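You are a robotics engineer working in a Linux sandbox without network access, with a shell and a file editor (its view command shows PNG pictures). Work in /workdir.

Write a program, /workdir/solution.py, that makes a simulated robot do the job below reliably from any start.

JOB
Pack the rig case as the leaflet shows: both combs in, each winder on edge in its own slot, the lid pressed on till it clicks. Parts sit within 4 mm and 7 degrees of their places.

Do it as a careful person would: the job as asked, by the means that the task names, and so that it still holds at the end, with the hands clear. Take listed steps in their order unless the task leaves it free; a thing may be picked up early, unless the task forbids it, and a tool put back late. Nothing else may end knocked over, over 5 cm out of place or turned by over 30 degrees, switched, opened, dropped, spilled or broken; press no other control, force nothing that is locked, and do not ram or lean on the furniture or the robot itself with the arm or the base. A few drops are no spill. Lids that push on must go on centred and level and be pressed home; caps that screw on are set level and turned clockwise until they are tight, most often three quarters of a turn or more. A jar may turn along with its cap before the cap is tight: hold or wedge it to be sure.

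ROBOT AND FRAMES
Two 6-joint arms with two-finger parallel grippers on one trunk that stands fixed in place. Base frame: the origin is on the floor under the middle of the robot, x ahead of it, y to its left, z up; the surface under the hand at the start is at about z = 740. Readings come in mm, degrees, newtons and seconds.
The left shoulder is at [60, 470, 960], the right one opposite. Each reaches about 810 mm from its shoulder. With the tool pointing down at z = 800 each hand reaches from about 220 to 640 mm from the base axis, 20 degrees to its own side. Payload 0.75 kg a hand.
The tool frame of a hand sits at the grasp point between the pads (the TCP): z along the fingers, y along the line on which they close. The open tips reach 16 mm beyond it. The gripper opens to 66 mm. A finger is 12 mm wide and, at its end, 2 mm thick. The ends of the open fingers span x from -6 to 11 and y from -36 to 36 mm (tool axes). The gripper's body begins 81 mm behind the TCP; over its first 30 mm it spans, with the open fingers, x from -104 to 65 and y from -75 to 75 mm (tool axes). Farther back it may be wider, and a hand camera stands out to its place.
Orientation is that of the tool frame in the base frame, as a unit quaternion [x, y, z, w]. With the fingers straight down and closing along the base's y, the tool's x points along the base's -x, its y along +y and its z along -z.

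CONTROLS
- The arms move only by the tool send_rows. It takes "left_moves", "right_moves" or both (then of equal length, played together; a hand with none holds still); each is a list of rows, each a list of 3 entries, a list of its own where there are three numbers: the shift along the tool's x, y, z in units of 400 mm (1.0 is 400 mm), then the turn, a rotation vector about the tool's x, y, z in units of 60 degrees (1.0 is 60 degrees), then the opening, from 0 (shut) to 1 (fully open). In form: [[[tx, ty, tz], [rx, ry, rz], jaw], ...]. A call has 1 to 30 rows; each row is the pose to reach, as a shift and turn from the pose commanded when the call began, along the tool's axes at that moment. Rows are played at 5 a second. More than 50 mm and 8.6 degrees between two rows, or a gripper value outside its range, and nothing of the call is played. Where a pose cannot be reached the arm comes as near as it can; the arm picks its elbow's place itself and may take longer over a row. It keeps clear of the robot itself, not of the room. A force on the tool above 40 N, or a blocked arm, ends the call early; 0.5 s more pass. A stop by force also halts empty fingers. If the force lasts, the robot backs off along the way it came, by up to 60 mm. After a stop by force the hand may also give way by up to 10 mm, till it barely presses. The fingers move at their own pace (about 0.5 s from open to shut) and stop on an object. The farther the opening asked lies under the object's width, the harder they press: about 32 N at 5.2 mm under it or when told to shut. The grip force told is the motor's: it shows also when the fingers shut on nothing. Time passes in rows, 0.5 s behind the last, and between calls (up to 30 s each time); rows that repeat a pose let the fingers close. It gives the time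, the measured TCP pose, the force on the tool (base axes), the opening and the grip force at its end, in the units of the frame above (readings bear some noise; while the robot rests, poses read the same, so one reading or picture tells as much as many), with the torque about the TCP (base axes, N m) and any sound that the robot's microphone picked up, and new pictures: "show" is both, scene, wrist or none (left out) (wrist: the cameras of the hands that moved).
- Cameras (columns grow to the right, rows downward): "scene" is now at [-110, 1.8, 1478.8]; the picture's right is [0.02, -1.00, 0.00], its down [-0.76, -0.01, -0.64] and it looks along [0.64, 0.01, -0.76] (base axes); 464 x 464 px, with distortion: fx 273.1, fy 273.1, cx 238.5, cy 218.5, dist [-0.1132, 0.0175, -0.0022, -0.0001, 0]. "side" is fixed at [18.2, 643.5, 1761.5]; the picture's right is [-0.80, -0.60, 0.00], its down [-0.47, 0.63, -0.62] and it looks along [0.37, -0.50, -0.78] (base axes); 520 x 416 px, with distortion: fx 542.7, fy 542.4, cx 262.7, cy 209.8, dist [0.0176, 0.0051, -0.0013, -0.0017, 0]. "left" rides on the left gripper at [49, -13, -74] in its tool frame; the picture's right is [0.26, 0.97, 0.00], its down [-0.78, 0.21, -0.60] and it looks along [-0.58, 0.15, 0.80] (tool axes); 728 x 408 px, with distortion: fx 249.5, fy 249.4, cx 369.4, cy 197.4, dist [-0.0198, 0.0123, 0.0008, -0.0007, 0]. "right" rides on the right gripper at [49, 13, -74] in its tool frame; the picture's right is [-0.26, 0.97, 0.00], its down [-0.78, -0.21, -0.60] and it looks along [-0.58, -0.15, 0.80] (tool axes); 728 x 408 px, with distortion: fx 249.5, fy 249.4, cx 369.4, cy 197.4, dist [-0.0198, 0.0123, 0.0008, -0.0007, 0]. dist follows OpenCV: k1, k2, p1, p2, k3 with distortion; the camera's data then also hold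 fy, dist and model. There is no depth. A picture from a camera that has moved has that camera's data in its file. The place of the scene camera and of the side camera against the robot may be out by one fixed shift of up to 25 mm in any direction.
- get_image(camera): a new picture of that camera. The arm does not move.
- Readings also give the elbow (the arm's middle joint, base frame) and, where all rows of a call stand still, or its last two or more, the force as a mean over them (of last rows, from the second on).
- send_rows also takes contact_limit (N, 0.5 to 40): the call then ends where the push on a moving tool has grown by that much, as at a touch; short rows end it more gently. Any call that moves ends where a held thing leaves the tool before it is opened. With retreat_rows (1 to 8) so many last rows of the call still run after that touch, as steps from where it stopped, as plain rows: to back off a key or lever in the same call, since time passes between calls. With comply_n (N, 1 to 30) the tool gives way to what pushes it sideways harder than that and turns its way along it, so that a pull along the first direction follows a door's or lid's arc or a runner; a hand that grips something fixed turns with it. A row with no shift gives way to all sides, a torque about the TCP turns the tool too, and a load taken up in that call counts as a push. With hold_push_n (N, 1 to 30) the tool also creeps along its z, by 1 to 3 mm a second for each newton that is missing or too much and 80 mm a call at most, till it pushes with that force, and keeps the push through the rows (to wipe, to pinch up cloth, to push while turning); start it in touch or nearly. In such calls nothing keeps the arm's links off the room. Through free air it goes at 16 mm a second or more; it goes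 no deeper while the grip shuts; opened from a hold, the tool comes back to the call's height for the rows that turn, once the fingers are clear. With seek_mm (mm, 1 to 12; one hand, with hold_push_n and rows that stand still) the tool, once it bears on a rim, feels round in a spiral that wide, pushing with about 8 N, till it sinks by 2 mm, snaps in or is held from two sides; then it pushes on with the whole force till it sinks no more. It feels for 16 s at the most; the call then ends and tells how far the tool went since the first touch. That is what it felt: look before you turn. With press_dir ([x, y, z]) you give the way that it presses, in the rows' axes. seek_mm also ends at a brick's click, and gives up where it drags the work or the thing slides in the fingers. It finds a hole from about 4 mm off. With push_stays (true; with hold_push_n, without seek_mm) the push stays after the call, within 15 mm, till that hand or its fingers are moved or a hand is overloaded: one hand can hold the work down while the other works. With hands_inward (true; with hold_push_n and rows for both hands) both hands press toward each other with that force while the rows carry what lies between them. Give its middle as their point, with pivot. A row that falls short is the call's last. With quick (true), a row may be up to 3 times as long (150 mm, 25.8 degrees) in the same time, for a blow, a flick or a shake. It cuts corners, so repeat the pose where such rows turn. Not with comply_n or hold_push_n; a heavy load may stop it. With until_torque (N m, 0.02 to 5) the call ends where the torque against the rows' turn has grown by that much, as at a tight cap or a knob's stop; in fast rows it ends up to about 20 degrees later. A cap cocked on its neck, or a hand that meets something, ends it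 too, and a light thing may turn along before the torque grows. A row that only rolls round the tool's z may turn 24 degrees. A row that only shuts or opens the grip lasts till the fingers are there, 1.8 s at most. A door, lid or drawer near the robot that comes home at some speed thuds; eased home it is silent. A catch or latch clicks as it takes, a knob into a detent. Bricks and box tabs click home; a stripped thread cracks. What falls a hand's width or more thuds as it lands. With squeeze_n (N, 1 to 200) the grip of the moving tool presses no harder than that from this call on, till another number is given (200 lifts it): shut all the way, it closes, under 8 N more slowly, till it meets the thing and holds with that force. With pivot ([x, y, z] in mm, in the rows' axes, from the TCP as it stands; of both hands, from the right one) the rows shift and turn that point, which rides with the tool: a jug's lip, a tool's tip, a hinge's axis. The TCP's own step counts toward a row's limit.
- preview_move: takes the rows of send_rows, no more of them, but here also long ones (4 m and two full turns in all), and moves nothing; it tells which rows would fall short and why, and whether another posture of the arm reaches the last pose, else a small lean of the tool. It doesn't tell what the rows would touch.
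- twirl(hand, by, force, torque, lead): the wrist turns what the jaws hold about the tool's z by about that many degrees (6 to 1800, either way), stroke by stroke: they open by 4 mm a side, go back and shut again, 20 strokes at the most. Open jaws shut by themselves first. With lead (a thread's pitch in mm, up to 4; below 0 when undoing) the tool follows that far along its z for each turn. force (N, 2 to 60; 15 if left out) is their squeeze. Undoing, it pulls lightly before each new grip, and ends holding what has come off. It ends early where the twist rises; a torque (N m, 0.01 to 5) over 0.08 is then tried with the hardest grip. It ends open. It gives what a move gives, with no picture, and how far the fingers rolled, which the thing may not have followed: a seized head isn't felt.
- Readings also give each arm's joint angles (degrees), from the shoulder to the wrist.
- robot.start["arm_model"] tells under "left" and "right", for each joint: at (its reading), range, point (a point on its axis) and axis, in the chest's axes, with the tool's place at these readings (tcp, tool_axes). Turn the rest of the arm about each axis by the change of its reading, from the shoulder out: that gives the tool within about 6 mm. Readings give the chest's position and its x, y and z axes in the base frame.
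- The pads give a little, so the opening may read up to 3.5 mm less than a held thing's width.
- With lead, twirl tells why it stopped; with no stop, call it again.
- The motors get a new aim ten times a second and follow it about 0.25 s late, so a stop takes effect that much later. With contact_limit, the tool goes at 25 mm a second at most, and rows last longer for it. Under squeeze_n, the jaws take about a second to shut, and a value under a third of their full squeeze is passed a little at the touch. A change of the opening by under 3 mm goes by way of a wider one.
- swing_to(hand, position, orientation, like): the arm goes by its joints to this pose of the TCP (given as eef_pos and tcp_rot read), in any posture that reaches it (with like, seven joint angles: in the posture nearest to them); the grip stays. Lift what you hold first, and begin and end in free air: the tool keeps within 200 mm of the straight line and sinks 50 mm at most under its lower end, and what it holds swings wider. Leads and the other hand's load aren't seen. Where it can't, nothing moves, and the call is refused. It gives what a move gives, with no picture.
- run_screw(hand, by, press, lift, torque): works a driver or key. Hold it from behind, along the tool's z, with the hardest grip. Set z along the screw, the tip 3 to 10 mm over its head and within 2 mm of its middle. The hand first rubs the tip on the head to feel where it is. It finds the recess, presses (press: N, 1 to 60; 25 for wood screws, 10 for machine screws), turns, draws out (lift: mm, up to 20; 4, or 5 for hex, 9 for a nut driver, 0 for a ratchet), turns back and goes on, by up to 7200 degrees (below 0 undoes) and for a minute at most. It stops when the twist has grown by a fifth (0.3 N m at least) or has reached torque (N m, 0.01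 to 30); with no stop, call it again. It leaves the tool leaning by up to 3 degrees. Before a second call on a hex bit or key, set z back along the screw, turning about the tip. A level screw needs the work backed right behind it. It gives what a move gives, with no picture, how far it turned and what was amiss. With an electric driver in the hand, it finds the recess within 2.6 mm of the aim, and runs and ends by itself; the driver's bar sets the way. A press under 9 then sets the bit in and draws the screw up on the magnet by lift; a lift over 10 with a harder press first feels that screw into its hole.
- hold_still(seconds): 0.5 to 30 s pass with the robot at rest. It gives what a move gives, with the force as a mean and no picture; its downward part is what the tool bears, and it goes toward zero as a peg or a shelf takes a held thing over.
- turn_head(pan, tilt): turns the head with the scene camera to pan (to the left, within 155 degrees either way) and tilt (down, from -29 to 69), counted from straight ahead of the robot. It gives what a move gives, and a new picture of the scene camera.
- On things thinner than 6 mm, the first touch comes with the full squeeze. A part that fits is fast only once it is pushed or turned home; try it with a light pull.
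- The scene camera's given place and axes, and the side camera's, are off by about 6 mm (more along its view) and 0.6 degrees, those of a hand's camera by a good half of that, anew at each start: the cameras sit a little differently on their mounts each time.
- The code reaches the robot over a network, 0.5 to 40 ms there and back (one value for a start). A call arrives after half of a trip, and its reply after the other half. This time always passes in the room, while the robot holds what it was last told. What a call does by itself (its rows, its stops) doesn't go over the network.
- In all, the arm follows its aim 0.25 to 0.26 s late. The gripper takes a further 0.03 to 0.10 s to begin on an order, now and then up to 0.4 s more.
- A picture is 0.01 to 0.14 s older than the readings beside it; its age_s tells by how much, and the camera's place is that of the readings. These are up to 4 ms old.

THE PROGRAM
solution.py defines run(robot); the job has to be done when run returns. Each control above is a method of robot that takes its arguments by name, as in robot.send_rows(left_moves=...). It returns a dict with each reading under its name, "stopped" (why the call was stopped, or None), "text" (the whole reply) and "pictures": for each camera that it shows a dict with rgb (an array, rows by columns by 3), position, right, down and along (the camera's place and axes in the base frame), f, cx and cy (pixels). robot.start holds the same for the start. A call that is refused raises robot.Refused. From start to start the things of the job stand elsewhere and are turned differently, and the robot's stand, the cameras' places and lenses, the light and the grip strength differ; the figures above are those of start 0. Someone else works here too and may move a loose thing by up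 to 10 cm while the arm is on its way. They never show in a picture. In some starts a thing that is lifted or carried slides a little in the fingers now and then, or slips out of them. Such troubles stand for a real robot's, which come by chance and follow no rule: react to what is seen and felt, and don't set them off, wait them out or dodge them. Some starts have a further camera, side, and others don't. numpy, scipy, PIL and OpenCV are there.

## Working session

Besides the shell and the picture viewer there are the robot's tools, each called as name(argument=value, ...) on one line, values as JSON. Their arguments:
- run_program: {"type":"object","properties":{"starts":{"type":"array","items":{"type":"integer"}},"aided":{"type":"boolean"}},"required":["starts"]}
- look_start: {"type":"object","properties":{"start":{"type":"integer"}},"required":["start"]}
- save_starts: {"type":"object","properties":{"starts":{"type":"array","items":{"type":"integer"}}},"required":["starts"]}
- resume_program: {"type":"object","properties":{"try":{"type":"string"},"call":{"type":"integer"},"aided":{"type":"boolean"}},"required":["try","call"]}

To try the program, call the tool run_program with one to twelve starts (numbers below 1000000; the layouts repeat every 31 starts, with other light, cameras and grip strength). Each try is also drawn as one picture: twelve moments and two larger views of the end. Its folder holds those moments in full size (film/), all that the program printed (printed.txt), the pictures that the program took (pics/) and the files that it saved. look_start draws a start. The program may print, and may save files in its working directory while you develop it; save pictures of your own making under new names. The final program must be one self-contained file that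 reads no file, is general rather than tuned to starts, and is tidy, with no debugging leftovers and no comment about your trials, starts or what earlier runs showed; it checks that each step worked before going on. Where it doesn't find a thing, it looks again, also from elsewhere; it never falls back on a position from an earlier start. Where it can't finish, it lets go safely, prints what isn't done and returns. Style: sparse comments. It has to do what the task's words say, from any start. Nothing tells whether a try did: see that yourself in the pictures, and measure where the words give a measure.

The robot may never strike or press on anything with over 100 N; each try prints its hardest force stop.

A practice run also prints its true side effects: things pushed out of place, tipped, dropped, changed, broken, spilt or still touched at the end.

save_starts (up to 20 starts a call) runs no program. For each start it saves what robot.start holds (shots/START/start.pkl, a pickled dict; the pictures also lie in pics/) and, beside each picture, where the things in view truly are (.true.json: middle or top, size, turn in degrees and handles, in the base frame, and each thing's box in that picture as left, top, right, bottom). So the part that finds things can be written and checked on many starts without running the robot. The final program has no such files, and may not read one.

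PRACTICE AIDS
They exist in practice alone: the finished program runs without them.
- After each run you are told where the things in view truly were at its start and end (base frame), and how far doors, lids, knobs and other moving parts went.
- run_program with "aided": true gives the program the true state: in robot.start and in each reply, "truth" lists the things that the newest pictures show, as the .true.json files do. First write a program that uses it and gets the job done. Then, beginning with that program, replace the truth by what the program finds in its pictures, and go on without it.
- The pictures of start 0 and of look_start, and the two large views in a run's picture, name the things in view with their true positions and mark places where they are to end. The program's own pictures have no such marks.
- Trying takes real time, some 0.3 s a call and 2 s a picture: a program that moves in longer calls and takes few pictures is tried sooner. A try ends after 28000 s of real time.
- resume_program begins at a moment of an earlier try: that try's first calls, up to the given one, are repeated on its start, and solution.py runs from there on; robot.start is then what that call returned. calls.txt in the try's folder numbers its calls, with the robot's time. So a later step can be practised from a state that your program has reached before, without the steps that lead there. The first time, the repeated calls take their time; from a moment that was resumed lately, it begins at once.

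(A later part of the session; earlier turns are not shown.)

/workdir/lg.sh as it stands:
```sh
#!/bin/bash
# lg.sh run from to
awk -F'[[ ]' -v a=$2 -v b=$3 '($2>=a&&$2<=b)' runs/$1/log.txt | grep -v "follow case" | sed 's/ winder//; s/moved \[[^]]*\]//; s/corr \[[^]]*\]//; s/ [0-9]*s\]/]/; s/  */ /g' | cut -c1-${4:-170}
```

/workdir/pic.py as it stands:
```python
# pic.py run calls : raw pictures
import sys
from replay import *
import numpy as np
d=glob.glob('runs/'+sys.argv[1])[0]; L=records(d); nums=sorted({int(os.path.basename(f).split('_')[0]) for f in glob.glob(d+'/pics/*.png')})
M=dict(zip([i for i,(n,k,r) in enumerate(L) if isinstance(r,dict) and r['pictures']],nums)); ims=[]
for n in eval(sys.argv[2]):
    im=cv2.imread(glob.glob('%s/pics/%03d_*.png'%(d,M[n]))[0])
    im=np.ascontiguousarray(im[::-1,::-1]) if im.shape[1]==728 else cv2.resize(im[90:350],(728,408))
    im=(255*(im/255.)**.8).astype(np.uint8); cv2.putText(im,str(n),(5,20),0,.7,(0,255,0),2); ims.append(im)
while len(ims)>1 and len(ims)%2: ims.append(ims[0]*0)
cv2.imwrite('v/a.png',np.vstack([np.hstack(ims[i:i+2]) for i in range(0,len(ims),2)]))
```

```bash
cd /workdir && ./lg.sh 020_start3101 0 66 190 | grep -v "\] p \|confirm\|identify [ls]" ; python3 pic.py 020_start3101 "(60,64)"; cat goodbad.py; cat snap.py
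```

```text
[5] look left mount 0.88 n 565 share 0.69 w 66.1
[7] look left mount 0.88 n 431 share 0.56 w 66.1
[9] look left mount 0.88 n 561 share 0.78 w 66.1
[11] look left mount 0.93 n 475 share 0.69 w 66.1
[13] look left mount 0.93 n 645 share 0.64 w 66.1
[16] look right mount 0.88 n 549 share 0.77 w 66.1
[18] look right mount 0.89 n 488 share 0.67 w 66.1
[20] look right mount 1.00 n 428 share 0.85 w 66.1
[22] look right mount 1.00 n 419 share 0.94 w 66.1
[24] look right mount 1.00 n 523 share 0.77 w 66.1
[26] look right n 389 share 0.82 w 66.1
[26] leaflet {'long': ['red', 'yellow', 'blue', 'orange', 'green'], 'short': ['blue', 'green', 'orange', 'red', 'yellow']}
[26] identify comb 0.68
[28] look right n 269 share 0.59 w 66.1
[28] identify comb 0.72
[28] PLAN comb at [-179. 172.5 8.6] right home cost 1.2 face 0 pad [13. 0. 1.5] pitch 24.0 skew [0. 0. 0.] goal [0. 45.6 12.5] lean 0.0
[30] look right n 235 share 0.94 w 66.1
[30] follow comb True 124 0.54 est-true [-0.1 0. 0.5] yaw 0.2 tilt 0.8/0
[34] look right n 157 share 0.85 w 45.8
[34] follow comb True 266 0.82 est-true [-0.2 0.2 0.4] yaw 0.3 tilt 0.3/0
[36] grasp off [-1.5 -0.4 0.3 0.3 -0.8 0. ]
[39] look right n 212 share 1.0 w 29.0
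[39] follow comb True 207 0.67 est-true [0.4 0.5 -0.9] yaw 0.4 tilt 1.1/0
[39] held [0. -0. -0.]
[43] look right n 411 share 0.72 w 29.0
[43] follow comb True 264 0.91 est-true [0. 0.4 1.2] yaw -0.2 tilt 0.9/1
[44] aligned off [-0.8 0.2 32. -0.2 0.1 0.2]
[45] look right n 363 share 0.78 w 29.0
[45] follow comb True 279 0.94 est-true [0.2 0.7 1. ] yaw 0.2 tilt 0.2/1
[57] look right n 478 share 0.82 w 66.1
[57] follow comb True 271 0.95 est-true [-0.2 0.7 0.6] yaw -0.2 tilt 0.5/0
[57] released off [0.8 1.1 0.1 0.3 -0.4 -0.1]
[57] PLAN comb at [-180.3 -58.9 9.2] left pass cost 3.2 face 2 pad [-13. 0. 1.5] pitch 16.0 skew [0. 0. 0.] goal [-124.2 64.4 85. ] lean 45.0
[60] look left n 190 share 0.91 w 66.1
[60] follow comb True 216 0.82 est-true [-0.7 -0.1 1.5] yaw -0.5 tilt 179.0/0
[64] look left n 114 share 0.89 w 45.8
[64] follow comb True 136 0.77 est-true [-0.7 0.3 1.1] yaw -0.4 tilt 179.1/0
[66] grasp off [-0. -0.3 1.3 -1. -0.8 0.4]
# goodbad.py run calls kind: matched (green) / unmatched (red) edge points of the first follow of a thing
import sys
from replay import *
import numpy as np, dev
d=glob.glob('runs/'+sys.argv[1])[0]; want=eval(sys.argv[2]); G=load(d+'/solution.py'); V={}
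def hook(kind,v,cell,x):
    if getattr(v,'n',None) in want and kind=='follow' and sys.argv[3] in x.name and v.n not in V:
        f=v.track(x.body,cell.bodies(x),G['spread'](.5,.5)); P=f.edges.points
        V[v.n]=dev.draw(v,[(P[f.good],(0,255,0)),(P[~f.good],(255,0,255))],2)[100:816,364:1092].copy()
        pickle.dump(dict(rgb=v.rgb.astype(np.uint8),clear=v.clear,pose=v.pose,focal=v.focal,centre=v.centre,dist=v.dist,things=[(t.name,t.pose,t.packed) for t in cell.things]),open('/tmp/v_%s_%d.pkl'%(sys.argv[1],v.n),'wb'))
G['HOOK']=hook
replay(G,d,max(want))
dev.grid([V[n] for n in want],2,'v/a.png')
# snap.py run call : pickles the cell's things and leaflet as they were at that call
import sys
from replay import *
d='runs/'+sys.argv[1]; G=load(d+'/solution.py'); C=[]
init=G['Cell'].__init__
def f(s,*a): init(s,*a); C.append(s)
G['Cell'].__init__=f
replay(G,d,int(sys.argv[2])); c=C[0]
pickle.dump(dict(leaflet=c.leaflet[1],things=[(t.pose,t.packed) for t in c.things],arms=[{k:v for k,v in a.__dict__.items() if k not in ('kin','load')} for a in c.arms]),open('/tmp/snap_%s_%s.pkl'%tuple(sys.argv[1:3]),'wb'))
print('leaflet',c.leaflet[1][:3,3].round(),G['heading'](c.leaflet[1][:3,0]))
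for t in c.things:
    if not t.packed and t.pose is not None: print(t.name,t.pose[:3,3].round(1),t.pose[:3,0].round(2),t.pose[:3,2].round(2))
```

```bash
cd /workdir && ls && wc -l src/*.py && cat src/g_find.py
```

```text
G.json
__pycache__
aid.py
bun.py
bun2.py
desc.py
dev.py
drift.py
ds
dsl.py
ed.py
exp.py
fin.py
final.py
fing.py
fitlid.py
fr.py
fr2.py
goodbad.py
held.py
kerr.pkl
kerr.py
kerr2.py
keys.py
lag.pkl
lagdata.py
lagfit.py
leaf.pkl
leafmos.py
lg.sh
mk.sh
mkds.py
mkds2.py
mkfol.py
mkheld.py
mklid.py
moved.py
pic.py
pics
plantest.py
probe_lib.py
pt.sh
rec.py
replay.py
res.py
rp.py
runs
see.py
shots
snap.py
solution.py
src
src_015
src_018
src_old
start0
tab.py
tab.txt
tb.py
tch.py
tconf.py
tconf2.py
tf.py
tfol.py
tfol2.py
tg.py
th.py
thp.py
thv.py
tl.py
tl2.py
tleaf.py
tlid.py
tmap.py
tprev.py
v
  169 src/a_geom.py
  347 src/b_vision.py
   52 src/c_fingers.py
  158 src/d_kit.py
  186 src/e_arm.py
  232 src/f_cell.py
  279 src/g_find.py
  172 src/h_plan.py
  201 src/i_pack.py
  104 src/j_run.py
 1900 total


# ---------------------------------------------------------------- finding things

def sight_board(view, bodies):
    """Matches a plan of the board to a picture laid flat; gives the board's pose and the match."""
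    level, step, size = TABLE_HEIGHT + BOARD_THICKNESS, 6, 261
    origin = np.array([500., 0, level])
    ground = np.c_[(lattice((0, 0), (size - 1, size - 1), 1) - size // 2) * step, np.zeros(size * size)]
    flat = cv2.remap(view.features, view.project(ground + origin).reshape(size, size, 2).astype(np.float32), None,
                     cv2.INTER_LINEAR, borderMode=cv2.BORDER_REPLICATE)
    corner, eye = np.array([-210., -414, 0]), 5000 * EZ
    points = np.c_[lattice(corner[:2], (162, 414), step), np.zeros(63 * 139)]
    plan = LOOKS[cast(eye, unit(points - eye), bodies)[1]].reshape(63, 139, 3)
    gain, best = np.float32([1, 1.5, 1.5]), (-1, None)
    for yaw in range(-60, 61, 2):
        turned = cv2.warpAffine(flat.clip([3.5, -.1, -.1], [6, .3, .6]).astype(np.float32),
                                cv2.getRotationMatrix2D((size // 2, size // 2), -yaw, 1), (size, size),
                                borderMode=cv2.BORDER_REPLICATE)
        _, match, _, (column, row) = cv2.minMaxLoc(cv2.matchTemplate(turned * gain, plan * gain, cv2.TM_CCOEFF_NORMED))
        if match > best[0]:
            best = match, pose(origin) @ turn(EZ, yaw) @ pose(ground[row * size + column] - corner)
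    return best


class Chart:
    """A picture laid flat just above the board; for each paint a cell is unknown (0), without it (1) or with it (2)."""

    STEP, LEVEL = 2, 10.
    GRID = np.moveaxis(np.mgrid[-320:380:STEP, -540:580:STEP], 0, -1) @ np.eye(2, 3) + LEVEL * EZ

    def __init__(self, view):
        self.view, self.eye = view, view.pose[:3, 3]
        pixels = view.project(self.GRID)
        clear = view.sees(self.GRID) & (unit(self.eye - self.GRID)[..., 2] > .5)
        looks = cv2.remap(view.features, pixels.astype(np.float32), None, cv2.INTER_LINEAR)
        x, y = self.GRID[..., 0], self.GRID[..., 1]
        board = (abs(x + 25) < 160) & (abs(y) < 390)
        bare = clear & board & ((abs(x) > 85) | (abs(y) > 130)) & (norm(looks[..., 1:]) < .25)
        looks -= np.median(looks[bare], 0) if bare.sum() > 200 else LOOKS[PAINT['board']]
        masks = colour_masks(looks)
        known = clear & ~np.any(list(masks.values()), 0)
        pale, light = norm(looks[..., 1:]) < .18, np.where(clear, looks[..., 0], 1)
        masks['comb'] = pale & (light > .14) & (cv2.morphologyEx(light, cv2.MORPH_TOPHAT, np.ones((21, 21))) > .22)
        masks['paper'] = pale & ~board
        self.cells = {}
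        for paint, mask in masks.items():
            mask = cv2.morphologyEx((mask & clear).astype(np.uint8), cv2.MORPH_OPEN, disc(1))
            mask = cv2.morphologyEx(mask, cv2.MORPH_CLOSE, disc(5 if paint == 'comb' else 3))
            self.cells[paint] = np.where(mask, 2, known).astype(np.uint8)

    def blobs(self, paint):
        count, labels, stats, _ = cv2.connectedComponentsWithStats(self.cells[paint] // 2)
        return [self.GRID[labels == k] for k in range(1, count) if stats[k, cv2.CC_STAT_AREA] > 60]

    def at_height(self, points, z):
        return self.eye + (points - self.eye) * (z - self.eye[2]) / np.minimum(points[..., 2:] - self.eye[2], -10)

    def outline(self, corners):
        return (self.at_height(corners, self.LEVEL) - self.GRID[0, 0])[:, :2] / self.STEP

    def erase(self, paint, corners):
        hull = cv2.convexHull(np.round(self.outline(corners))[:, ::-1].astype(np.int32))
        cv2.polylines(self.cells[paint], [hull], True, 0, 3)
        cv2.fillConvexPoly(self.cells[paint], hull, 0)

    def tally(self, paint, corners):
        """Counts the cells of each kind in the rim around a convex body's outline, and within it."""
        outline = self.outline(corners)
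        (top, left), (bottom, right) = np.maximum([outline.min(0) - 7, outline.max(0) + 9], 0).astype(int)
        window = self.cells[paint][top:bottom, left:right]
        if not window.size:
            return np.zeros((2, 3))
        zones = np.zeros(window.shape, np.uint8)
        hull = cv2.convexHull(((outline - (top, left))[:, ::-1] * 8).astype(np.int32))
        cv2.polylines(zones, [hull], True, 3, 13, shift=3)
        cv2.fillConvexPoly(zones, hull, 6, shift=3)
        return np.bincount((zones + window).ravel(), minlength=9).reshape(3, 3)[1:]


def overlap(charts, paint, corners):
    """How well a convex body's outlines agree with the patches of its paint, 0 to 1."""
    rim, within = sum(chart.tally(paint, corners) for chart in charts)
    return within[2] / (within @ [.03, 1, 1] + rim[2] + 10)


def fit_outline(charts, paint, corners, T, scales):
    """Moves a convex body, by about `scales` (a twist), till its outlines agree best."""
    free = np.diag(scales)[np.flatnonzero(scales)]
    result = optimize.minimize(lambda z: .002 * z @ z - overlap(charts, paint, apply(nudged(T, z @ free), corners)),
                               np.zeros(len(free)), method='Nelder-Mead',
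                               options=dict(initial_simplex=np.eye(len(free) + 1, len(free), -1), xatol=.1, fatol=.005))
    return -result.fun, nudged(T, result.x @ free)


def guesses(charts, thing, terrain):
    """The poses in which the part could have made the patches of its colour, by places, the likeliest first."""
    found, seeds = [], []
    for chart in charts:
        for blob in chart.blobs(thing.colour):
            _, sizes, axes = np.linalg.svd(blob - blob.mean(0), full_matrices=False)
            spare = sizes[0] * np.sqrt(3 / len(blob)) - thing.patch[:, 0].max()
            for middle in [blob.mean(0) + k * spare * axes[0] for k in (SIDES if spare > 35 else [0])]:
                if all(norm(middle - other) > 18 or abs(axes[0] @ axis) < .95 for other, axis in seeds):
                    seeds.append((middle, axes[0]))
                    found += stances(charts, chart, thing, terrain, middle, axes[0])
    places, scales = [], np.r_[5, 5, 4, np.array([7, 7, 5]) * DEG]
    found.sort(key=lambda guess: -guess[0])
    while found and len(places) < 4:
        here = [guess for guess in found if apart(guess[1], found[0][1])[0] < 25]
        found = [guess for guess in found if apart(guess[1], here[0][1])[0] >= 25]
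        firsts = {abs(T[2, 2]) > .5: (T, near) for _, T, near in reversed(here)}
        scores, poses = zip(*(fit_outline(near, thing.colour, thing.patch, T, scales) for T, near in firsts.values()))
        places.append((max(scores), poses))
    return [poses for score, poses in sorted(places, key=lambda place: -place[0]) if score > .35]


def stances(charts, chart, thing, terrain, middle, direction):
    around = middle + lattice((-30, -30, 0), (30, 30, 0))
    near = [other for other in charts if other is chart or other.tally(thing.colour, around)[1, 1:].sum() > 300]
    for roll in (0, 90) if thing.kind != 'lid' else (0,):
        T = turn(EZ, heading(direction)) @ turn(EX, roll)
        hull = apply(T, thing.hull)
        T[:3, 3] = chart.at_height(middle, np.median(terrain.height(middle + hull)) - hull[:, 2].min())
        yield *fit_outline(near, thing.colour, thing.patch, T, [10, 10, 0, 0, 0, 10 * DEG]), near


def overviews(cell):
    """Looks at the whole board with the head, one way after another; yields each chart and the base's pose by it."""
    for arm in cell.arms:
        cell.park(arm)
    for pan, tilt in ((0, 48), (-25, 52), (25, 52), (0, 35)):
        view = View(cell.call(cell.robot.turn_head, pan=pan, tilt=tilt)['pictures']['scene'], 2000., 1.7)
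        camera, fixed = view.pose, cell.bodies()[:2]
        view.pose = inv(sight_board(view, fixed)[1]) @ camera
        L = lever(view.pose[:3, 3])
        fit = view.locate(fixed, cell.bodies()[2:], L @ spread([8, 8, 12], [1, 1, 1.5]) @ L.T)
        if fit.share > .5 and fit.matched > 300:
            view.pose, board = fit.pose, camera @ inv(fit.pose)
            board = pose((*board[:2, 3], TABLE_HEIGHT + BOARD_THICKNESS)) @ turn(EZ, rotvec(board)[2] / DEG)
            yield Chart(view), inv(board)
    raise Setback('the kit board or its leaflet is not in sight')


def find_leaflet(cell, chart):
    """Places the leaflet by its white sheet; tells whether the chart shows it."""
    corners, found = apply(SHEET_LEAN, lattice(*SHEET.extent)), [(.6, None)]
    for blob in chart.blobs('paper'):
        front = blob[blob[:, 0] <= np.percentile(blob[:, 0], 40)]
        foot = chart.at_height(np.r_[np.percentile(front[:, 0], 12), np.median(front, 0)[1:]], -BOARD_THICKNESS)
        found.append(fit_outline([chart], 'paper', corners, pose(foot), [20, 20, 0, 0, 0, 10 * DEG]))
    foot = max(found, key=lambda guess: guess[0])[1]
    if foot is not None:
        fit = chart.view.track((SHEET, foot @ SHEET_LEAN), cell.bodies(), spread([6, 6, .5], [.2, .5, 2], foot))
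        cell.leaflet = leaflet_shape(), fit.pose @ inv(SHEET_LEAN)
    return foot is not None


def read_stripes(view, sheet):
    """The colours of the stripes in the leaflet's picture from above, nearest first; None if one is not clear."""
    order = {}
    for kind, (a, b) in STRIPES.items():
        stripes = lattice((0, a, -5), (0, b, 5), 1) + np.outer(FIRST_STRIPE + STRIPE_PITCH * np.arange(5), EZ)[:, None]
        pixels = view.project(apply(sheet, stripes))
        masks = colour_masks(1.5 * cv2.remap(view.features, pixels.astype(np.float32), None, cv2.INTER_LINEAR))
        votes = np.transpose([(masks[colour] & view.shows(pixels)).mean(1) for colour in COLOURS])
        order[kind] = [COLOURS[k] for k in votes.argmax(1)]
        if len(set(order[kind])) < 5 or (votes.max(1) < .6 * votes.sum(1) + .02).any():
            return None
    return order


def read_leaflet(cell):
    sheet, spent = cell.leaflet[1] @ SHEET_LEAN, []
    panel = apply(sheet, (0, np.mean(list(STRIPES.values())), FIRST_STRIPE + 2 * STRIPE_PITCH))
    for distance in (230, 190, 270, 170):
        with contextlib.suppress(Setback):
            view = cell.inspect(panel, distance, cell.arms, spent, unit(EZ - sheet[:3, 0] * 2))
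            spent.append(view.pose[:3, 3])
            fit = view.track((SHEET, sheet), cell.bodies(), spread([6, 6, .5], [.2, .5, 2]))
            order = read_stripes(view, fit.pose)
            note('leaflet %s' % order)
            if order:
                return order
    raise Setback('the leaflet cannot be read')


def closeness(view, thing, T):
    """About how many pixels a picture gives a millimetre of the part, less as more of it is hidden."""
    return view.sees(apply(T, thing.patch)).mean() ** 2 * view.focal[0] / norm(T[:3, 3] - view.pose[:3, 3])


def seen_closely(charts, thing, T):
    return any(closeness(chart.view, thing, T) > .6 for chart in charts)


def prove(cell, charts, thing, T):
    """Fits a guess to the closest pictures; gives how well it agrees (0 to 1), on how many points, and the pose."""
    charts = sorted(charts, key=lambda chart: -closeness(chart.view, thing, T))[:3]
    cov, matched, shown = spread([4, 3, 3], [2 if thing.kind == 'lid' else 9, 3, 2], T), 0, 10
    for chart in charts + charts[:1]:
        fit = chart.view.track((thing.shape, T), cell.bodies(thing), cov)
        matched, shown = matched + fit.matched, shown + fit.shown
        if fit.share > .5:
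            T, cov = fit.pose, fit.cov + spread(.4, .4)
    return matched / shown * overlap(charts, thing.colour, apply(T, thing.patch)) ** .5, matched, T


def identify(cell, charts, thing, poses):
    """The best of these poses, if any is good; a comb's outline does not tell which way its teeth point."""
    poses = [T for T in poses if seen_closely(charts, thing, T)]
    score, _, T = max([(0, 0, None)] + [prove(cell, charts, thing, T) for T in poses], key=lambda proof: proof[0])
    if thing.kind == 'comb' and score > .2:
        score, _, T = max((prove(cell, charts, thing, T @ turn(EX, roll)) for roll in range(0, 360, 30)),
                          key=lambda proof: proof[0] ** 2 * proof[1])
    note('identify %s %.2f' % (thing.name, score))
    return T if score > (.55 if thing.winder else .45) else None


def search(cell, charts, thing):
    """Looks for a part wherever its colour shows, and then all over the board."""
    terrain, visited = Terrain(cell.bodies(cell.lid)), []
    twins = [twin for twin in cell.things if twin.colour == thing.colour]
    known = [apply(twin.pose, twin.patch) for twin in twins if twin.pose is not None]
    known.append(apply(cell.leaflet[1] @ SHEET_LEAN, lattice(*SHEET.extent)))
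    for _ in range(14):
        for chart, corners in itertools.product(charts, known):
            chart.erase(thing.colour, corners)
        guessed = guesses(charts, thing, terrain)
        if visited or guessed and seen_closely(charts, thing, guessed[0][0]):
            thing.pose = identify(cell, charts, thing, sum(guessed, ()))
        places = [(poses[0][:3, 3], 2) for poses in guessed]
        places += [(p, 1) for p in lattice((-150, -330, 0), (90, 330, 0), 240)]
        places = [p for p, looks in places if sum(norm(p - q) < 50 for q in visited) < looks]
        if thing.pose is not None or not places:
            return
        visited.append(places[0])
        with contextlib.suppress(Setback):
            charts.append(Chart(cell.inspect(places[0], 210, cell.arms, [chart.eye for chart in charts])))


def strike_missing(cell, chart, *sure):
    """Forgets the loose parts that the chart shows not to be where they were; tells if there were any."""
    missing = []
    for thing in cell.things:
        if thing.pose is not None and not thing.packed and thing not in sure:
            _, without, painted = chart.tally(thing.colour, apply(thing.pose, thing.patch))[1]
            if without > 1.5 * painted + 30:
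                note('missing %s %d %d' % (thing.name, without, painted))
                missing.append(thing)
                thing.pose = None
    return bool(missing)


def take_stock(cell, charts=None):
    """Finds the parts whose place is not known; larger ones first, as they hide smaller twins."""
    charts = charts or [next(overviews(cell))[0]]
    strike_missing(cell, charts[0])
    for thing in sorted(cell.things, key=lambda thing: -thing.half[0]):
        if thing.pose is None:
            search(cell, charts, thing)
            thing.check_seat()


def audit(cell, things):
    """Looks at these parts, from several sides if need be; tells whether they all sit in their places."""
    spent, doubtful = [], list(things)
    for suspect in things:
        for distance in (170, 150, 190):
            if suspect in doubtful:
                view = cell.inspect(suspect.home[:3, 3], distance, cell.arms, spent, unit(EZ - EX))
                spent = spent[-2:] + [view.pose[:3, 3]]
                cell.follow_case(view)
                doubtful = [t for t in doubtful if not (closeness(view, t, t.home) > .7 and cell.confirm(view, t))]
        if suspect in doubtful:
            if not cell.follow(view, suspect, spread([3, 3, 4], 4)):
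                suspect.pose = None
            suspect.check_seat()
    return all(thing.packed for thing in things)
```

```bash
cd /workdir && cat src/f_cell.py && cat src/j_run.py
```

```text
# ---------------------------------------------------------------- moving and looking

class Cell:
    """The robot and what it knows of the table, in the frame of the board."""

    PARK = np.array([0, 0, 88, 0, 75, 0]) * DEG

    def __init__(self, robot):
        self.robot = robot
        self.arms = [Arm(robot.start, name) for name in ('left', 'right')]
        self.board, self.case = (board_shape(), np.eye(4)), Thing('case', 'case')
        self.case.pose, self.case.packed = np.eye(4), True
        self.leaflet = None
        self.combs = [Thing('comb', 'comb') for _ in BAY]
        self.winders = [Thing(kind, colour) for kind in BAY for colour in COLOURS]
        self.lid = Thing('lid', 'blue')
        self.things = self.combs + self.winders + [self.lid]
        self.parked = set()
        self.clicked = False

    def other(self, arm):
        return self.arms[arm is self.arms[0]]

    def bodies(self, *without):
        return [self.board] + [t.body for t in [self.case] + self.things if t.pose is not None and t not in without]

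    def terrain(self, *without):
        return Terrain(self.bodies(*without, *(arm.load for arm in self.arms)) + [self.leaflet])

    def call(self, control, **arguments):
        try:
            reply = control(**arguments)
        except self.robot.Refused as refusal:
            raise Setback(str(refusal)) from refusal
        self.clicked |= any(sound in str(reply.get('heard')) for sound in ('snap', 'click'))
        for arm in self.arms:
            arm.read(reply)
            if arm.load:
                arm.load.pose = arm.tool @ arm.grip
        return reply

    def conclude(self, arm, reply, aim):
        trouble = reply['stopped'] or arm.astray(aim) and 'the arm fell short'
        arm.aim = arm.q.copy() if trouble else aim
        arm.in_step &= not trouble and 'out of reach' not in reply['text']
        for hand in self.arms:
            if hand.load and hand.width < 4:
                hand.load.pose = None
                hand.load, trouble = None, 'slipped out of the fingers'
        if trouble:
            raise Setback(trouble)

    def swing(self, arm, q):
        """Moves by an absolute order, after which the commanded pose is known exactly."""
        T, arm.way = arm.kin.forward(q), np.sign(q - arm.q)
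        reply = self.call(self.robot.swing_to, hand=arm.name, position=T[:3, 3].tolist(),
                          orientation=Rotation.from_matrix(T[:3, :3]).as_quat().tolist())
        arm.in_step = True
        self.conclude(arm, reply, q)

    def play(self, arm, aims, **options):
        for chunk in np.array_split(aims, (len(aims) + 20) // 21):
            reply = self.call(self.robot.send_rows, **{arm.name + '_moves': arm.rows(chunk)}, **options)
            self.conclude(arm, reply, chunk[-1])
        return reply

    def move(self, arm, postures, pace=.8):
        before = arm.q
        self.play(arm, arm.aims(arm.paced(postures, pace)))
        arm.learn_lag(before, .25)

    def glide(self, arm, *tools, pace=.25):
        """Moves the tool through these poses along straight lines."""
        self.move(arm, [q for a, b in zip((arm.tool, *tools), tools) for q in arm.line(a, b)], pace)

    def shift(self, arm, shifts):
        """Shifts the command without turning it; the arm follows such rows more exactly."""
        aim, q, start = arm.aim, arm.q, arm.kin.forward(arm.aim)
        aims = arm.kin.inverse(np.array([shifted(start, offset) for offset in shifts]))
        if not (aims[:, 1] < arm.kin.limits[1, 1]).all():
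            raise Setback('out of reach')
        self.play(arm, aims)
        asked, turned = arm.aim - aim, arm.q - q
        arm.way = np.clip(arm.way + (asked - turned) / arm.FRICTION + turned * (asked * turned > 0) / (.1 * DEG), -1, 1)

    def nudge(self, arm, offset, point):
        rows = int(np.clip(norm(offset) / 2, 2, 10))
        self.shift(arm, np.linspace(0, arm.shift_for(np.asarray(offset), point), rows + 1)[1:])

    def roll(self, arm, angle):
        """Turns the last joint alone, taking up its play."""
        play, arm.way[5] = (np.sign(angle) - arm.way[5]) * arm.FRICTION[5], np.sign(angle)
        self.play(arm, [arm.aim + np.eye(6)[5] * (angle + play)])

    def wiggle(self, arm, radius, sink):
        phase = np.arange(1, 21) / 20
        size = radius * np.minimum(phase / .75, (1 - phase) / .25)
        self.shift(arm, np.c_[size * np.cos(21 * phase), size * np.sin(21 * phase), -sink * phase])

    def set_jaw(self, arm, width):
        arm.jaw = float(np.clip(width, 0, WIDE))
        self.play(arm, [arm.aim])

    def withdraw(self, arm, height=45):
        """Draws the open fingers up in their own plane."""
        across = arm.tool[:3, 1]
        self.glide(arm, shifted(arm.tool, height * unit(EZ - across * across[2])), pace=.3)

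    def travel(self, arm, goal):
        """Moves by the joints to a posture, on the flattest arc that clears the table's things."""
        if not arm.in_step:
            self.swing(arm, arm.q - np.array([0, 4, 0, 0, 0, 0]) * DEG)
        terrain, outline = self.terrain(), arm.outline()
        share = np.linspace(0, 1, int(np.clip(2 * arm.strides(arm.q, goal), 4, 24)))[:, None]
        arcs = []
        for height in (0, 2, 5, 9, 14, 20):
            bump = np.sin(np.pi * share).clip(0) ** .7 * height * DEG * np.array([0, -1.5, 1, 0, .3, 0])
            path = arm.q + share * (goal - arm.q) + bump
            depth = terrain.depth(apply(np.array([arm.tool_at(q) for q in path]), outline), 16, 20)
            arcs.append((10 * (depth - np.interp(share[:, 0], (0, 1), depth[[0, -1]])).max() + height, path))
        self.move(arm, cheapest(arcs)[1][1:])

    def park(self, arm):
        if arm not in self.parked:
            self.travel(arm, np.r_[self.PARK[:5], np.clip(arm.q[5], -2, 2)])
            self.parked.add(arm)

    def transit(self, arm, tool):
        """Brings the tool over the table; the other arm makes way unless it holds something."""
        goal = arm.joints(tool)
        if not self.other(arm).load:
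            self.park(self.other(arm))
        self.parked.discard(arm)
        self.travel(arm, goal)

    def inspect(self, target, distance, arms, spent=(), toward=EZ):
        """Looks at a point from as near `toward` as is handy, and from none of the places `spent`."""
        terrain, options = self.terrain(), []
        for arm in arms:
            eyes = arm.leanings(target) @ pose(distance * EZ)
            tools = eyes @ DOWN @ turn(EY, 16) @ pose(-arm.mount[:3, 3])
            way = np.nan_to_num(abs(arm.rough_joints(tools) - arm.q)).max(1)
            cost = arm.strain(tools) + 16 * (1 - eyes[:, :3, 2] @ toward) + way / 2 + (arm in self.parked)
            cost += terrain.depth(apply(tools, arm.outline()), 16, 30)
            cost += sum(4 * np.exp(-(norm(eyes[:, :3, 3] - place) / 60) ** 2) for place in spent)
            options.append((cost.min(), arm, tools[cost.argmin()]))
        cost, arm, tool = cheapest(options)
        if cost > 40:
            raise Setback('no view of that place')
        arm.jaw = WIDE
        self.transit(arm, tool)
        return self.look(arm)

    def look(self, arm):
        """Takes a picture with the hand's camera and corrects the arm's estimate by it."""
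        view = View(self.play(arm, [arm.aim], show='wrist')['pictures'][arm.name])
        if not arm.calibrated:
            arm.find_mount(view)
        view.pose = arm.tool @ arm.mount
        for hand in self.arms:
            for hull in finger_hulls(hand.width) + list(HAND_CORNERS.reshape(-1, 8, 3)) * (hand is not arm):
                view.hide(apply(hand.tool, hull))
        fixed, loose = self.bodies()[:2], self.bodies()[2:]
        for doubt in (0, 30):
            view.pose, H, prior = arm.camera_prior(doubt)
            fit = view.locate(fixed, loose, prior, wide=np.trace(prior) > 6)
            view.located = fit.share > .55 and fit.matched > 40
            if view.located:
                arm.absorb(H, prior, fit)
                break
        view.pose = arm.tool @ arm.mount
        if arm.load:
            arm.load.pose = arm.tool @ arm.grip
        return view

    def follow(self, view, thing, cov, rivals=(), least=.5):
        """Corrects a part's pose by a picture, also trying the poses `rivals`; tells whether the part was there."""
        others = self.bodies(thing)

        def best(fit, poses):
            return max([fit] + [view.track((thing.shape, T), others, cov) for T in poses],
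                       key=lambda rival: rival.evidence * (1.2 if rival is fit else 1))

        fit = best(view.track(thing.body, others, cov), rivals)
        if thing.colour in COLOURS:
            offset, unexplained = view.slide(thing, fit.pose, others)
            if unexplained > 15:
                return False
            if norm(offset) > 3:
                fit = view.track((thing.shape, fit.pose @ pose(offset)), others, cov)
        elif thing.kind == 'comb' and not thing.packed and all(thing is not arm.load for arm in self.arms):
            if fit.share < .85 and view.sees(apply(fit.pose, thing.patch)).mean() > .7:
                fit = best(fit, [fit.pose @ pose(side * SLOT_PITCH * EX) for side in SIDES])
        found = fit.share > least and fit.matched > 20
        if found:
            thing.pose = fit.pose
        return found

    def follow_case(self, view):
        """Corrects the case and the combs in it, within the play that their stops leave them."""
        for thing in [self.case] + [comb for comb in self.combs if comb.packed]:
            self.follow(view, thing, np.diag((.6 * PLAY) ** 2))
            thing.pose = nudged(thing.home, np.clip(gap(thing.home, thing.pose), -PLAY, PLAY))

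    def confirm(self, view, thing):
        """Tells whether a picture shows the part right down in its place."""
        play = ([2, .7, .2], [.5, .3, 1]) if thing.winder else ([.6, .6, .2], [.1, .1, .4])
        fit = view.track((thing.shape, thing.home), self.bodies(thing), spread(*play, thing.home))
        note('confirm %s %d %.2f' % (thing.name, fit.matched, fit.share))
        if fit.share > .7 and fit.matched > 30:
            thing.pose = fit.pose
            return thing.check_seat()
        return False

    def follow_load(self, arm, view, rivals=()):
        """Corrects where the load sits; a winder held by its faces can only slide and swivel in the pads' plane."""
        thing, pad = arm.load, arm.tool @ pose(PAD + .2 * arm.side * EY)
        snug = spread([2, .3, 2], [.8, 3, 1], pad)
        attempts = [(snug, .5), (9 * snug, .6), (snug, .33)]
        if thing.winder and arm.width < 15:
            held = inv(pad) @ thing.pose
            held = pose(R=rot(np.cross(held[:3, 1], EY) * np.sign(held[1, 1]))) @ held
            held[1, 3] = 0
            thing.pose = pad @ held
            rivals = [pad @ turn(EY, 10 * side) @ held for side in SIDES]
            attempts[0] = spread([3.5, .14, 3.5], [.45, 6, .35], pad), .33
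        L = lever(gap(pad, thing.pose)[:3])
        if not any(self.follow(view, thing, L @ cov @ L.T, rivals, least) for cov, least in attempts):
            raise Setback('not seen in the hand')
        arm.grip = inv(arm.tool) @ thing.pose


# ---------------------------------------------------------------- the job

TRIES = 8
SURVEY = [(0, 70), (-140, 110), (-110, 290), (100, 290), (120, 110)]


def calibrate(cell, arm):
    """Looks over this arm's half of the board until it is known where its hand truly is; gives the charts."""
    for distance in (250, 220, 290):
        with contextlib.suppress(Setback):
            views = [cell.inspect(np.array([x, y * arm.side, 0.]), distance, [arm]) for x, y in SURVEY]
            if all(view.located for view in views[-3:]) and arm.mount_share > .75:
                arm.calibrated = True
                return [Chart(view) for view in views if view.located]
        arm.forget()
    raise Setback(f'the {arm.name} hand cannot make out the board')


def give_seats(cell, order):
    for comb, (kind, y) in zip(cell.combs, BAY.items()):
        comb.base, comb.seat = cell.case, pose((0, y, CASE_FLOOR + comb.half[2]))
        for winder in cell.winders:
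            if winder.kind == kind:
                x, z = (order[kind].index(winder.colour) - 2) * SLOT_PITCH, COMB_BASE - comb.half[2] + winder.half[2]
                winder.base, winder.seat = comb, pose((x, 0, z)) @ turn(EZ, 90)
    cell.lid.base, cell.lid.seat = cell.case, pose((CASE_FLANGE + cell.lid.half[2]) * EZ) @ turn(EZ, 90)


def prepare(cell):
    for arm in cell.arms:
        cell.swing(arm, cell.PARK)
        cell.parked.add(arm)
    chart, stand = next(sight for sight in overviews(cell) if find_leaflet(cell, sight[0]))
    charts = [chart]
    for arm in cell.arms:
        arm.stand = stand
        charts += calibrate(cell, arm)
    give_seats(cell, read_leaflet(cell))
    take_stock(cell, charts)
    if all(comb.pose is not None for comb in cell.combs):
        cell.combs[0].pose, cell.combs[1].pose = sorted((comb.pose for comb in cell.combs), key=lambda T: -T[1, 3])


def next_part(cell, tries):
    """The leaflet's order; within a step the far slots come first, as the hand leans over the near ones."""
    steps = ['comb', *BAY, 'lid']
    return min((thing for thing in cell.things if not thing.packed), default=cell.lid,
               key=lambda thing: (steps.index(thing.kind), tries[thing] // 3, -thing.seat[0, 3]))


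def work(cell):
    tries, checked = collections.Counter(), False
    while not (cell.clicked and cell.lid.packed):
        thing = next_part(cell, tries)
        tries[thing] += 1
        if tries[thing] > TRIES:
            raise Setback(f'gave up on the {thing.name}')
        try:
            if any(part.pose is None for part in cell.things):
                take_stock(cell)
            for winder in cell.winders:
                if thing.kind == 'comb' and winder.hinders(thing):
                    pack(cell, winder)
            if thing is cell.lid:
                checked = checked or audit(cell, cell.winders)
                if checked:
                    close_case(cell)
            elif not thing.packed and (tries[thing] == 1 or audit(cell, uppermost(cell))):
                checked = False
                pack(cell, thing)
        except Setback as trouble:
            print(f'{thing.name}: {trouble}')
            recover(cell)


def uppermost(cell):
    """The packed parts that carry no other."""
    packed = [thing for thing in cell.things if thing.packed]
    return [thing for thing in packed if all(other.base is not thing for other in packed)]


def close_case(cell):
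    if not cell.lid.check_seat():
        cell.clicked = False
        pack(cell, cell.lid)
    press_lid(cell)
    audit(cell, [cell.lid])


def run(robot):
    cell = Cell(robot)
    try:
        prepare(cell)
        work(cell)
    except Setback as trouble:
        left_out = ', '.join(thing.name for thing in cell.things if not thing.packed)
        print(f'Stopped: {trouble}. Not in place: {left_out or "nothing"}. The lid is not pressed home.')
    else:
        print('The case is packed and its lid has clicked.')
    for arm in cell.arms:
        with contextlib.suppress(Setback):
            cell.park(arm)
```

```bash
cd /workdir && cat src/i_pack.py
```

```text
# ---------------------------------------------------------------- picking and placing

def approach(cell, thing, giver=None):
    """Brings a hand over the part and looks, until the part is seen to lie as planned."""
    for attempt in range(4):
        if thing.pose is None:
            raise Setback('not found')
        plan, before = plan_move(cell, thing, giver), thing.pose
        normal = (thing.pose @ turn(EX, 90 * plan.face))[:3, 2]
        plan.arm.jaw = 2 * girth(thing, plan.face)[0] + 30 if giver else WIDE
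        cell.transit(plan.arm, shifted(thing.pose @ plan.grasp, HOVER * normal))
        view = cell.look(plan.arm)
        righted = [thing.pose @ turn(EX, 180)] * (thing.kind == 'comb' and plan.face == 2)
        if not cell.follow(view, thing, spread([4, 4, 2], [2.5, 2.5, 4]), righted):
            thing.pose = thing.pose if giver else None
            raise Setback('not where it was')
        if not (attempt or giver) and strike_missing(cell, Chart(view), thing):
            take_stock(cell)
        elif max(apart(before, thing.pose)) < 6:
            return plan
    raise Setback('does not lie still')


def drag(cell, thing, plan):
    arm, tool, offset = plan.arm, thing.pose @ plan.grasp, gap(thing.pose, plan.goal)[:3]
    offset += 2 * unit(offset * [1, 1, 0])
    cell.set_jaw(arm, 0)
    cell.glide(arm, shifted(tool, 12 * EZ), pace=.2)
    cell.glide(arm, *(shifted(tool, way) for way in (-10 * EZ, offset - 10 * EZ, offset + 50 * EZ)), pace=.12)
    unmoved = [thing.pose @ turn(EX, roll) for roll in (-18, 0, 18)]
    thing.pose, arm.jaw = plan.goal, WIDE
    if not cell.follow(cell.look(arm), thing, spread([6, 6, 2], [3, 3, 6]), unmoved):
        thing.pose = None
        raise Setback('did not slide as meant')
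    note('dragged', thing, plan.goal)


def pick(cell, thing, plan, giver=None):
    """Takes the part from where it lies, or from the other hand."""
    arm, width, terrain = plan.arm, 2 * girth(thing, plan.face)[0], cell.terrain(thing)
    normal, tool = (thing.pose @ turn(EX, 90 * plan.face))[:3, 2], thing.pose @ plan.grasp
    openings = np.minimum(plan.span + np.array([16, 13, 10, 7]), WIDE)
    arm.jaw = min(openings, key=lambda opening: terrain.crowding(tool, opening) - opening / 4)
    cell.glide(arm, shifted(tool, 20 * normal), pace=.2)
    for step, height in enumerate((12, 4, 0, 0)):
        if step == 2 and not cell.follow(cell.look(arm), thing, spread(1.5, 2)):
            raise Setback('not seen between the fingers')
        pad = apply(arm.tool, PAD)
        miss = apply(thing.pose @ plan.grasp, PAD) + height * normal - pad
        if norm(miss) > 1.2:
            cell.nudge(arm, miss, pad)
    note('grasp', thing, arm.tool @ inv(plan.grasp))
    cell.set_jaw(arm, 0)
    if not width - 5 < arm.width < plan.span + 4:
        thing.pose = thing.pose if giver else None
        raise Setback('the fingers missed it')
    arm.load, arm.grip, arm.source = thing, inv(plan.held), giver.source if giver else thing.pose
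    if giver:
        giver.load = None
        cell.set_jaw(giver, giver.width + 12)
        cell.withdraw(giver, 55)
        cell.park(giver)
    else:
        cell.glide(arm, shifted(arm.tool, (52 - apply(thing.pose, thing.hull)[:, 2].min()) * EZ), pace=.3)
    askew = [arm.tool @ inv(nudged(plan.held, share * gap(plan.held, plan.grasp) * [0, 0, 0, 0, 1, 1]))
             for share in np.linspace(0, 1, int(apart(plan.held, plan.grasp)[1] / 7) + 1)[1:] if width > 20]
    cell.follow_load(arm, cell.look(arm), askew)
    note('held %s' % (gap(inv(arm.grip), plan.held)[3:] / DEG).round())


def observe(cell, arm, homing):
    """Corrects the load's pose and, on its way home, that of the case and of the comb that takes it."""
    view, base = cell.look(arm), arm.load.base
    if homing:
        cell.follow_case(view)
        if base is not cell.case:
            cell.follow(view, base, spread([.4, .4, .1], [.05, .05, .2]))
        cell.follow_load(arm, view)


def lower(cell, arm, goal, rims):
    """Brings the load over the pose goal() and feels it down past rims at these heights; tells if it got past."""
    thing, top, bottom = arm.load, max(rims, default=0), min(rims, default=0)
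    weights, play, near = ([1, .5], 1, 7) if thing.winder else ([1, 1], .3, 3)

    def miss():
        return apply(goal() @ inv(thing.pose), thing.foot) - thing.foot

    observe(cell, arm, rims)
    cell.glide(arm, shifted(goal(), (top + 14) * EZ) @ inv(arm.grip), pace=.2)
    note('aligned', thing, goal())
    observe(cell, arm, rims)
    held_up = wiggles = slides = 0
    for _ in range(45):
        height, yaw = -miss()[2], gap(thing.pose, goal())[5]
        blocked = held_up > 3 and arm.force[2] > 3 or held_up > 10
        note('p %.1f f %.1f w %d' % (held_up, arm.force[2], wiggles), thing, goal())
        if height < .8 or blocked and (wiggles == 3 or not rims or height < near):
            break
        if rims and abs(yaw) > play * DEG and (blocked or height > bottom):
            cell.roll(arm, .8 * yaw / arm.tool[2, 2])
        offset = miss()[:2]
        beside = norm(offset * weights) > .5
        if blocked and (slides == 3 or not beside):
            wiggles, slides, step = wiggles + 1, 0, 1 if arm.force[2] < 7 else -1
            cell.wiggle(arm, 1.5 + 1.5 * wiggles, step)
            observe(cell, arm, rims)
        elif blocked:
            slides, step = slides + 1, .5 if arm.force[2] < 7 else -1
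            cell.nudge(arm, np.r_[unit(offset) * np.clip(norm(offset), .8, 2.5), -step], thing.foot)
        else:
            wary = beside and any(0 < height - rim < 5 for rim in rims)
            step = 1.5 if wary else min(3.5 if height > bottom - 2 else 5, height + .5)
            gain = np.interp(norm(offset), (1, 4), (.55, .8))
            cell.nudge(arm, np.r_[np.clip(gain * offset, -3, 3), -step], thing.foot)
        held_up = max((1 if blocked else .85) * held_up + step - (height + miss()[2]), 0)
    return not rims or -miss()[2] < bottom - 2.5


def place(cell, arm, goal, homing):
    """Sets the load down at a pose, lets go, and looks where it came to lie."""
    thing = arm.load
    base = thing.base if homing else cell.case
    seat = inv(base.pose) @ goal
    cell.transit(arm, shifted(goal, 50 * EZ) @ inv(arm.grip))
    for _ in range(2):
        if lower(cell, arm, lambda: base.pose @ seat, RIMS[thing.kind] if homing else ()):
            break
        cell.glide(arm, shifted(goal, 45 * EZ) @ inv(arm.grip))
    else:
        raise Setback('does not go in')
    let_go(cell, arm)
    if not cell.follow(cell.look(arm), thing, spread([2, 2, 3], 3)):
        thing.pose = None
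        raise Setback('not where it was set down')
    note('released', thing, goal)


def let_go(cell, arm):
    arm.load = None
    if not arm.jaw:
        cell.set_jaw(arm, arm.width + 10)
    cell.withdraw(arm)
    arm.jaw = WIDE


def pack(cell, thing):
    """Brings a part to its place, if need be by way of the other hand or the board; aside if its comb is not in."""
    for _ in range(6):
        plan = approach(cell, thing)
        if plan.purpose == 'drag':
            drag(cell, thing, plan)
            continue
        pick(cell, thing, plan)
        if plan.arm.strain(plan.goal @ inv(plan.arm.grip)) > 30 or apart(inv(plan.arm.grip), plan.held)[1] > 14:
            plan = plan._replace(purpose='aside', goal=plan_aside(cell, plan.arm))
        if plan.purpose == 'pass':
            giver = plan.arm
            cell.transit(giver, plan.goal @ inv(giver.grip))
            cell.follow_load(giver, cell.look(giver))
            plan = approach(cell, thing, giver)
            pick(cell, thing, plan, giver)
        place(cell, plan.arm, plan.goal, plan.purpose == 'home')
        if plan.purpose == 'home':
            break
        if not thing.base.packed:
            return
    if not (thing.check_seat() or audit(cell, [thing])):
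        raise Setback('does not sit right')


def recover(cell):
    """Takes the hands clear of the work, setting down on the board what they hold."""
    for arm in sorted(set(cell.arms) - cell.parked, key=lambda arm: bool(arm.load)):
        arm.mishaps.append(arm.q)
        with contextlib.suppress(Setback):
            if arm.load:
                cell.withdraw(arm, 30)
                place(cell, arm, plan_aside(cell, arm), False)
                continue
        with contextlib.suppress(Setback):
            let_go(cell, arm)


def press_lid(cell):
    """Presses beside the handle with shut fingers until the lid clicks."""
    spot = cell.lid.pose[:3, 3] + [-22, 0, 0]
    _, arm, tool = plan_touch(cell, cell.terrain(), spot, -50 * EZ)
    cell.transit(arm, shifted(tool, 45 * EZ))
    cell.set_jaw(arm, 0)
    cell.glide(arm, shifted(tool, 14 * EZ), pace=.2)
    for _ in range(25):
        cell.shift(arm, np.outer([2, 4], -EZ))
        note('press %.1f %s' % (arm.force[2], np.round(apply(arm.tool, TIP) - spot, 1)))
        if arm.force[2] > (20 if cell.clicked else 33):
            break
    cell.withdraw(arm, 55)
    if not cell.clicked:
        raise Setback('no click')
```

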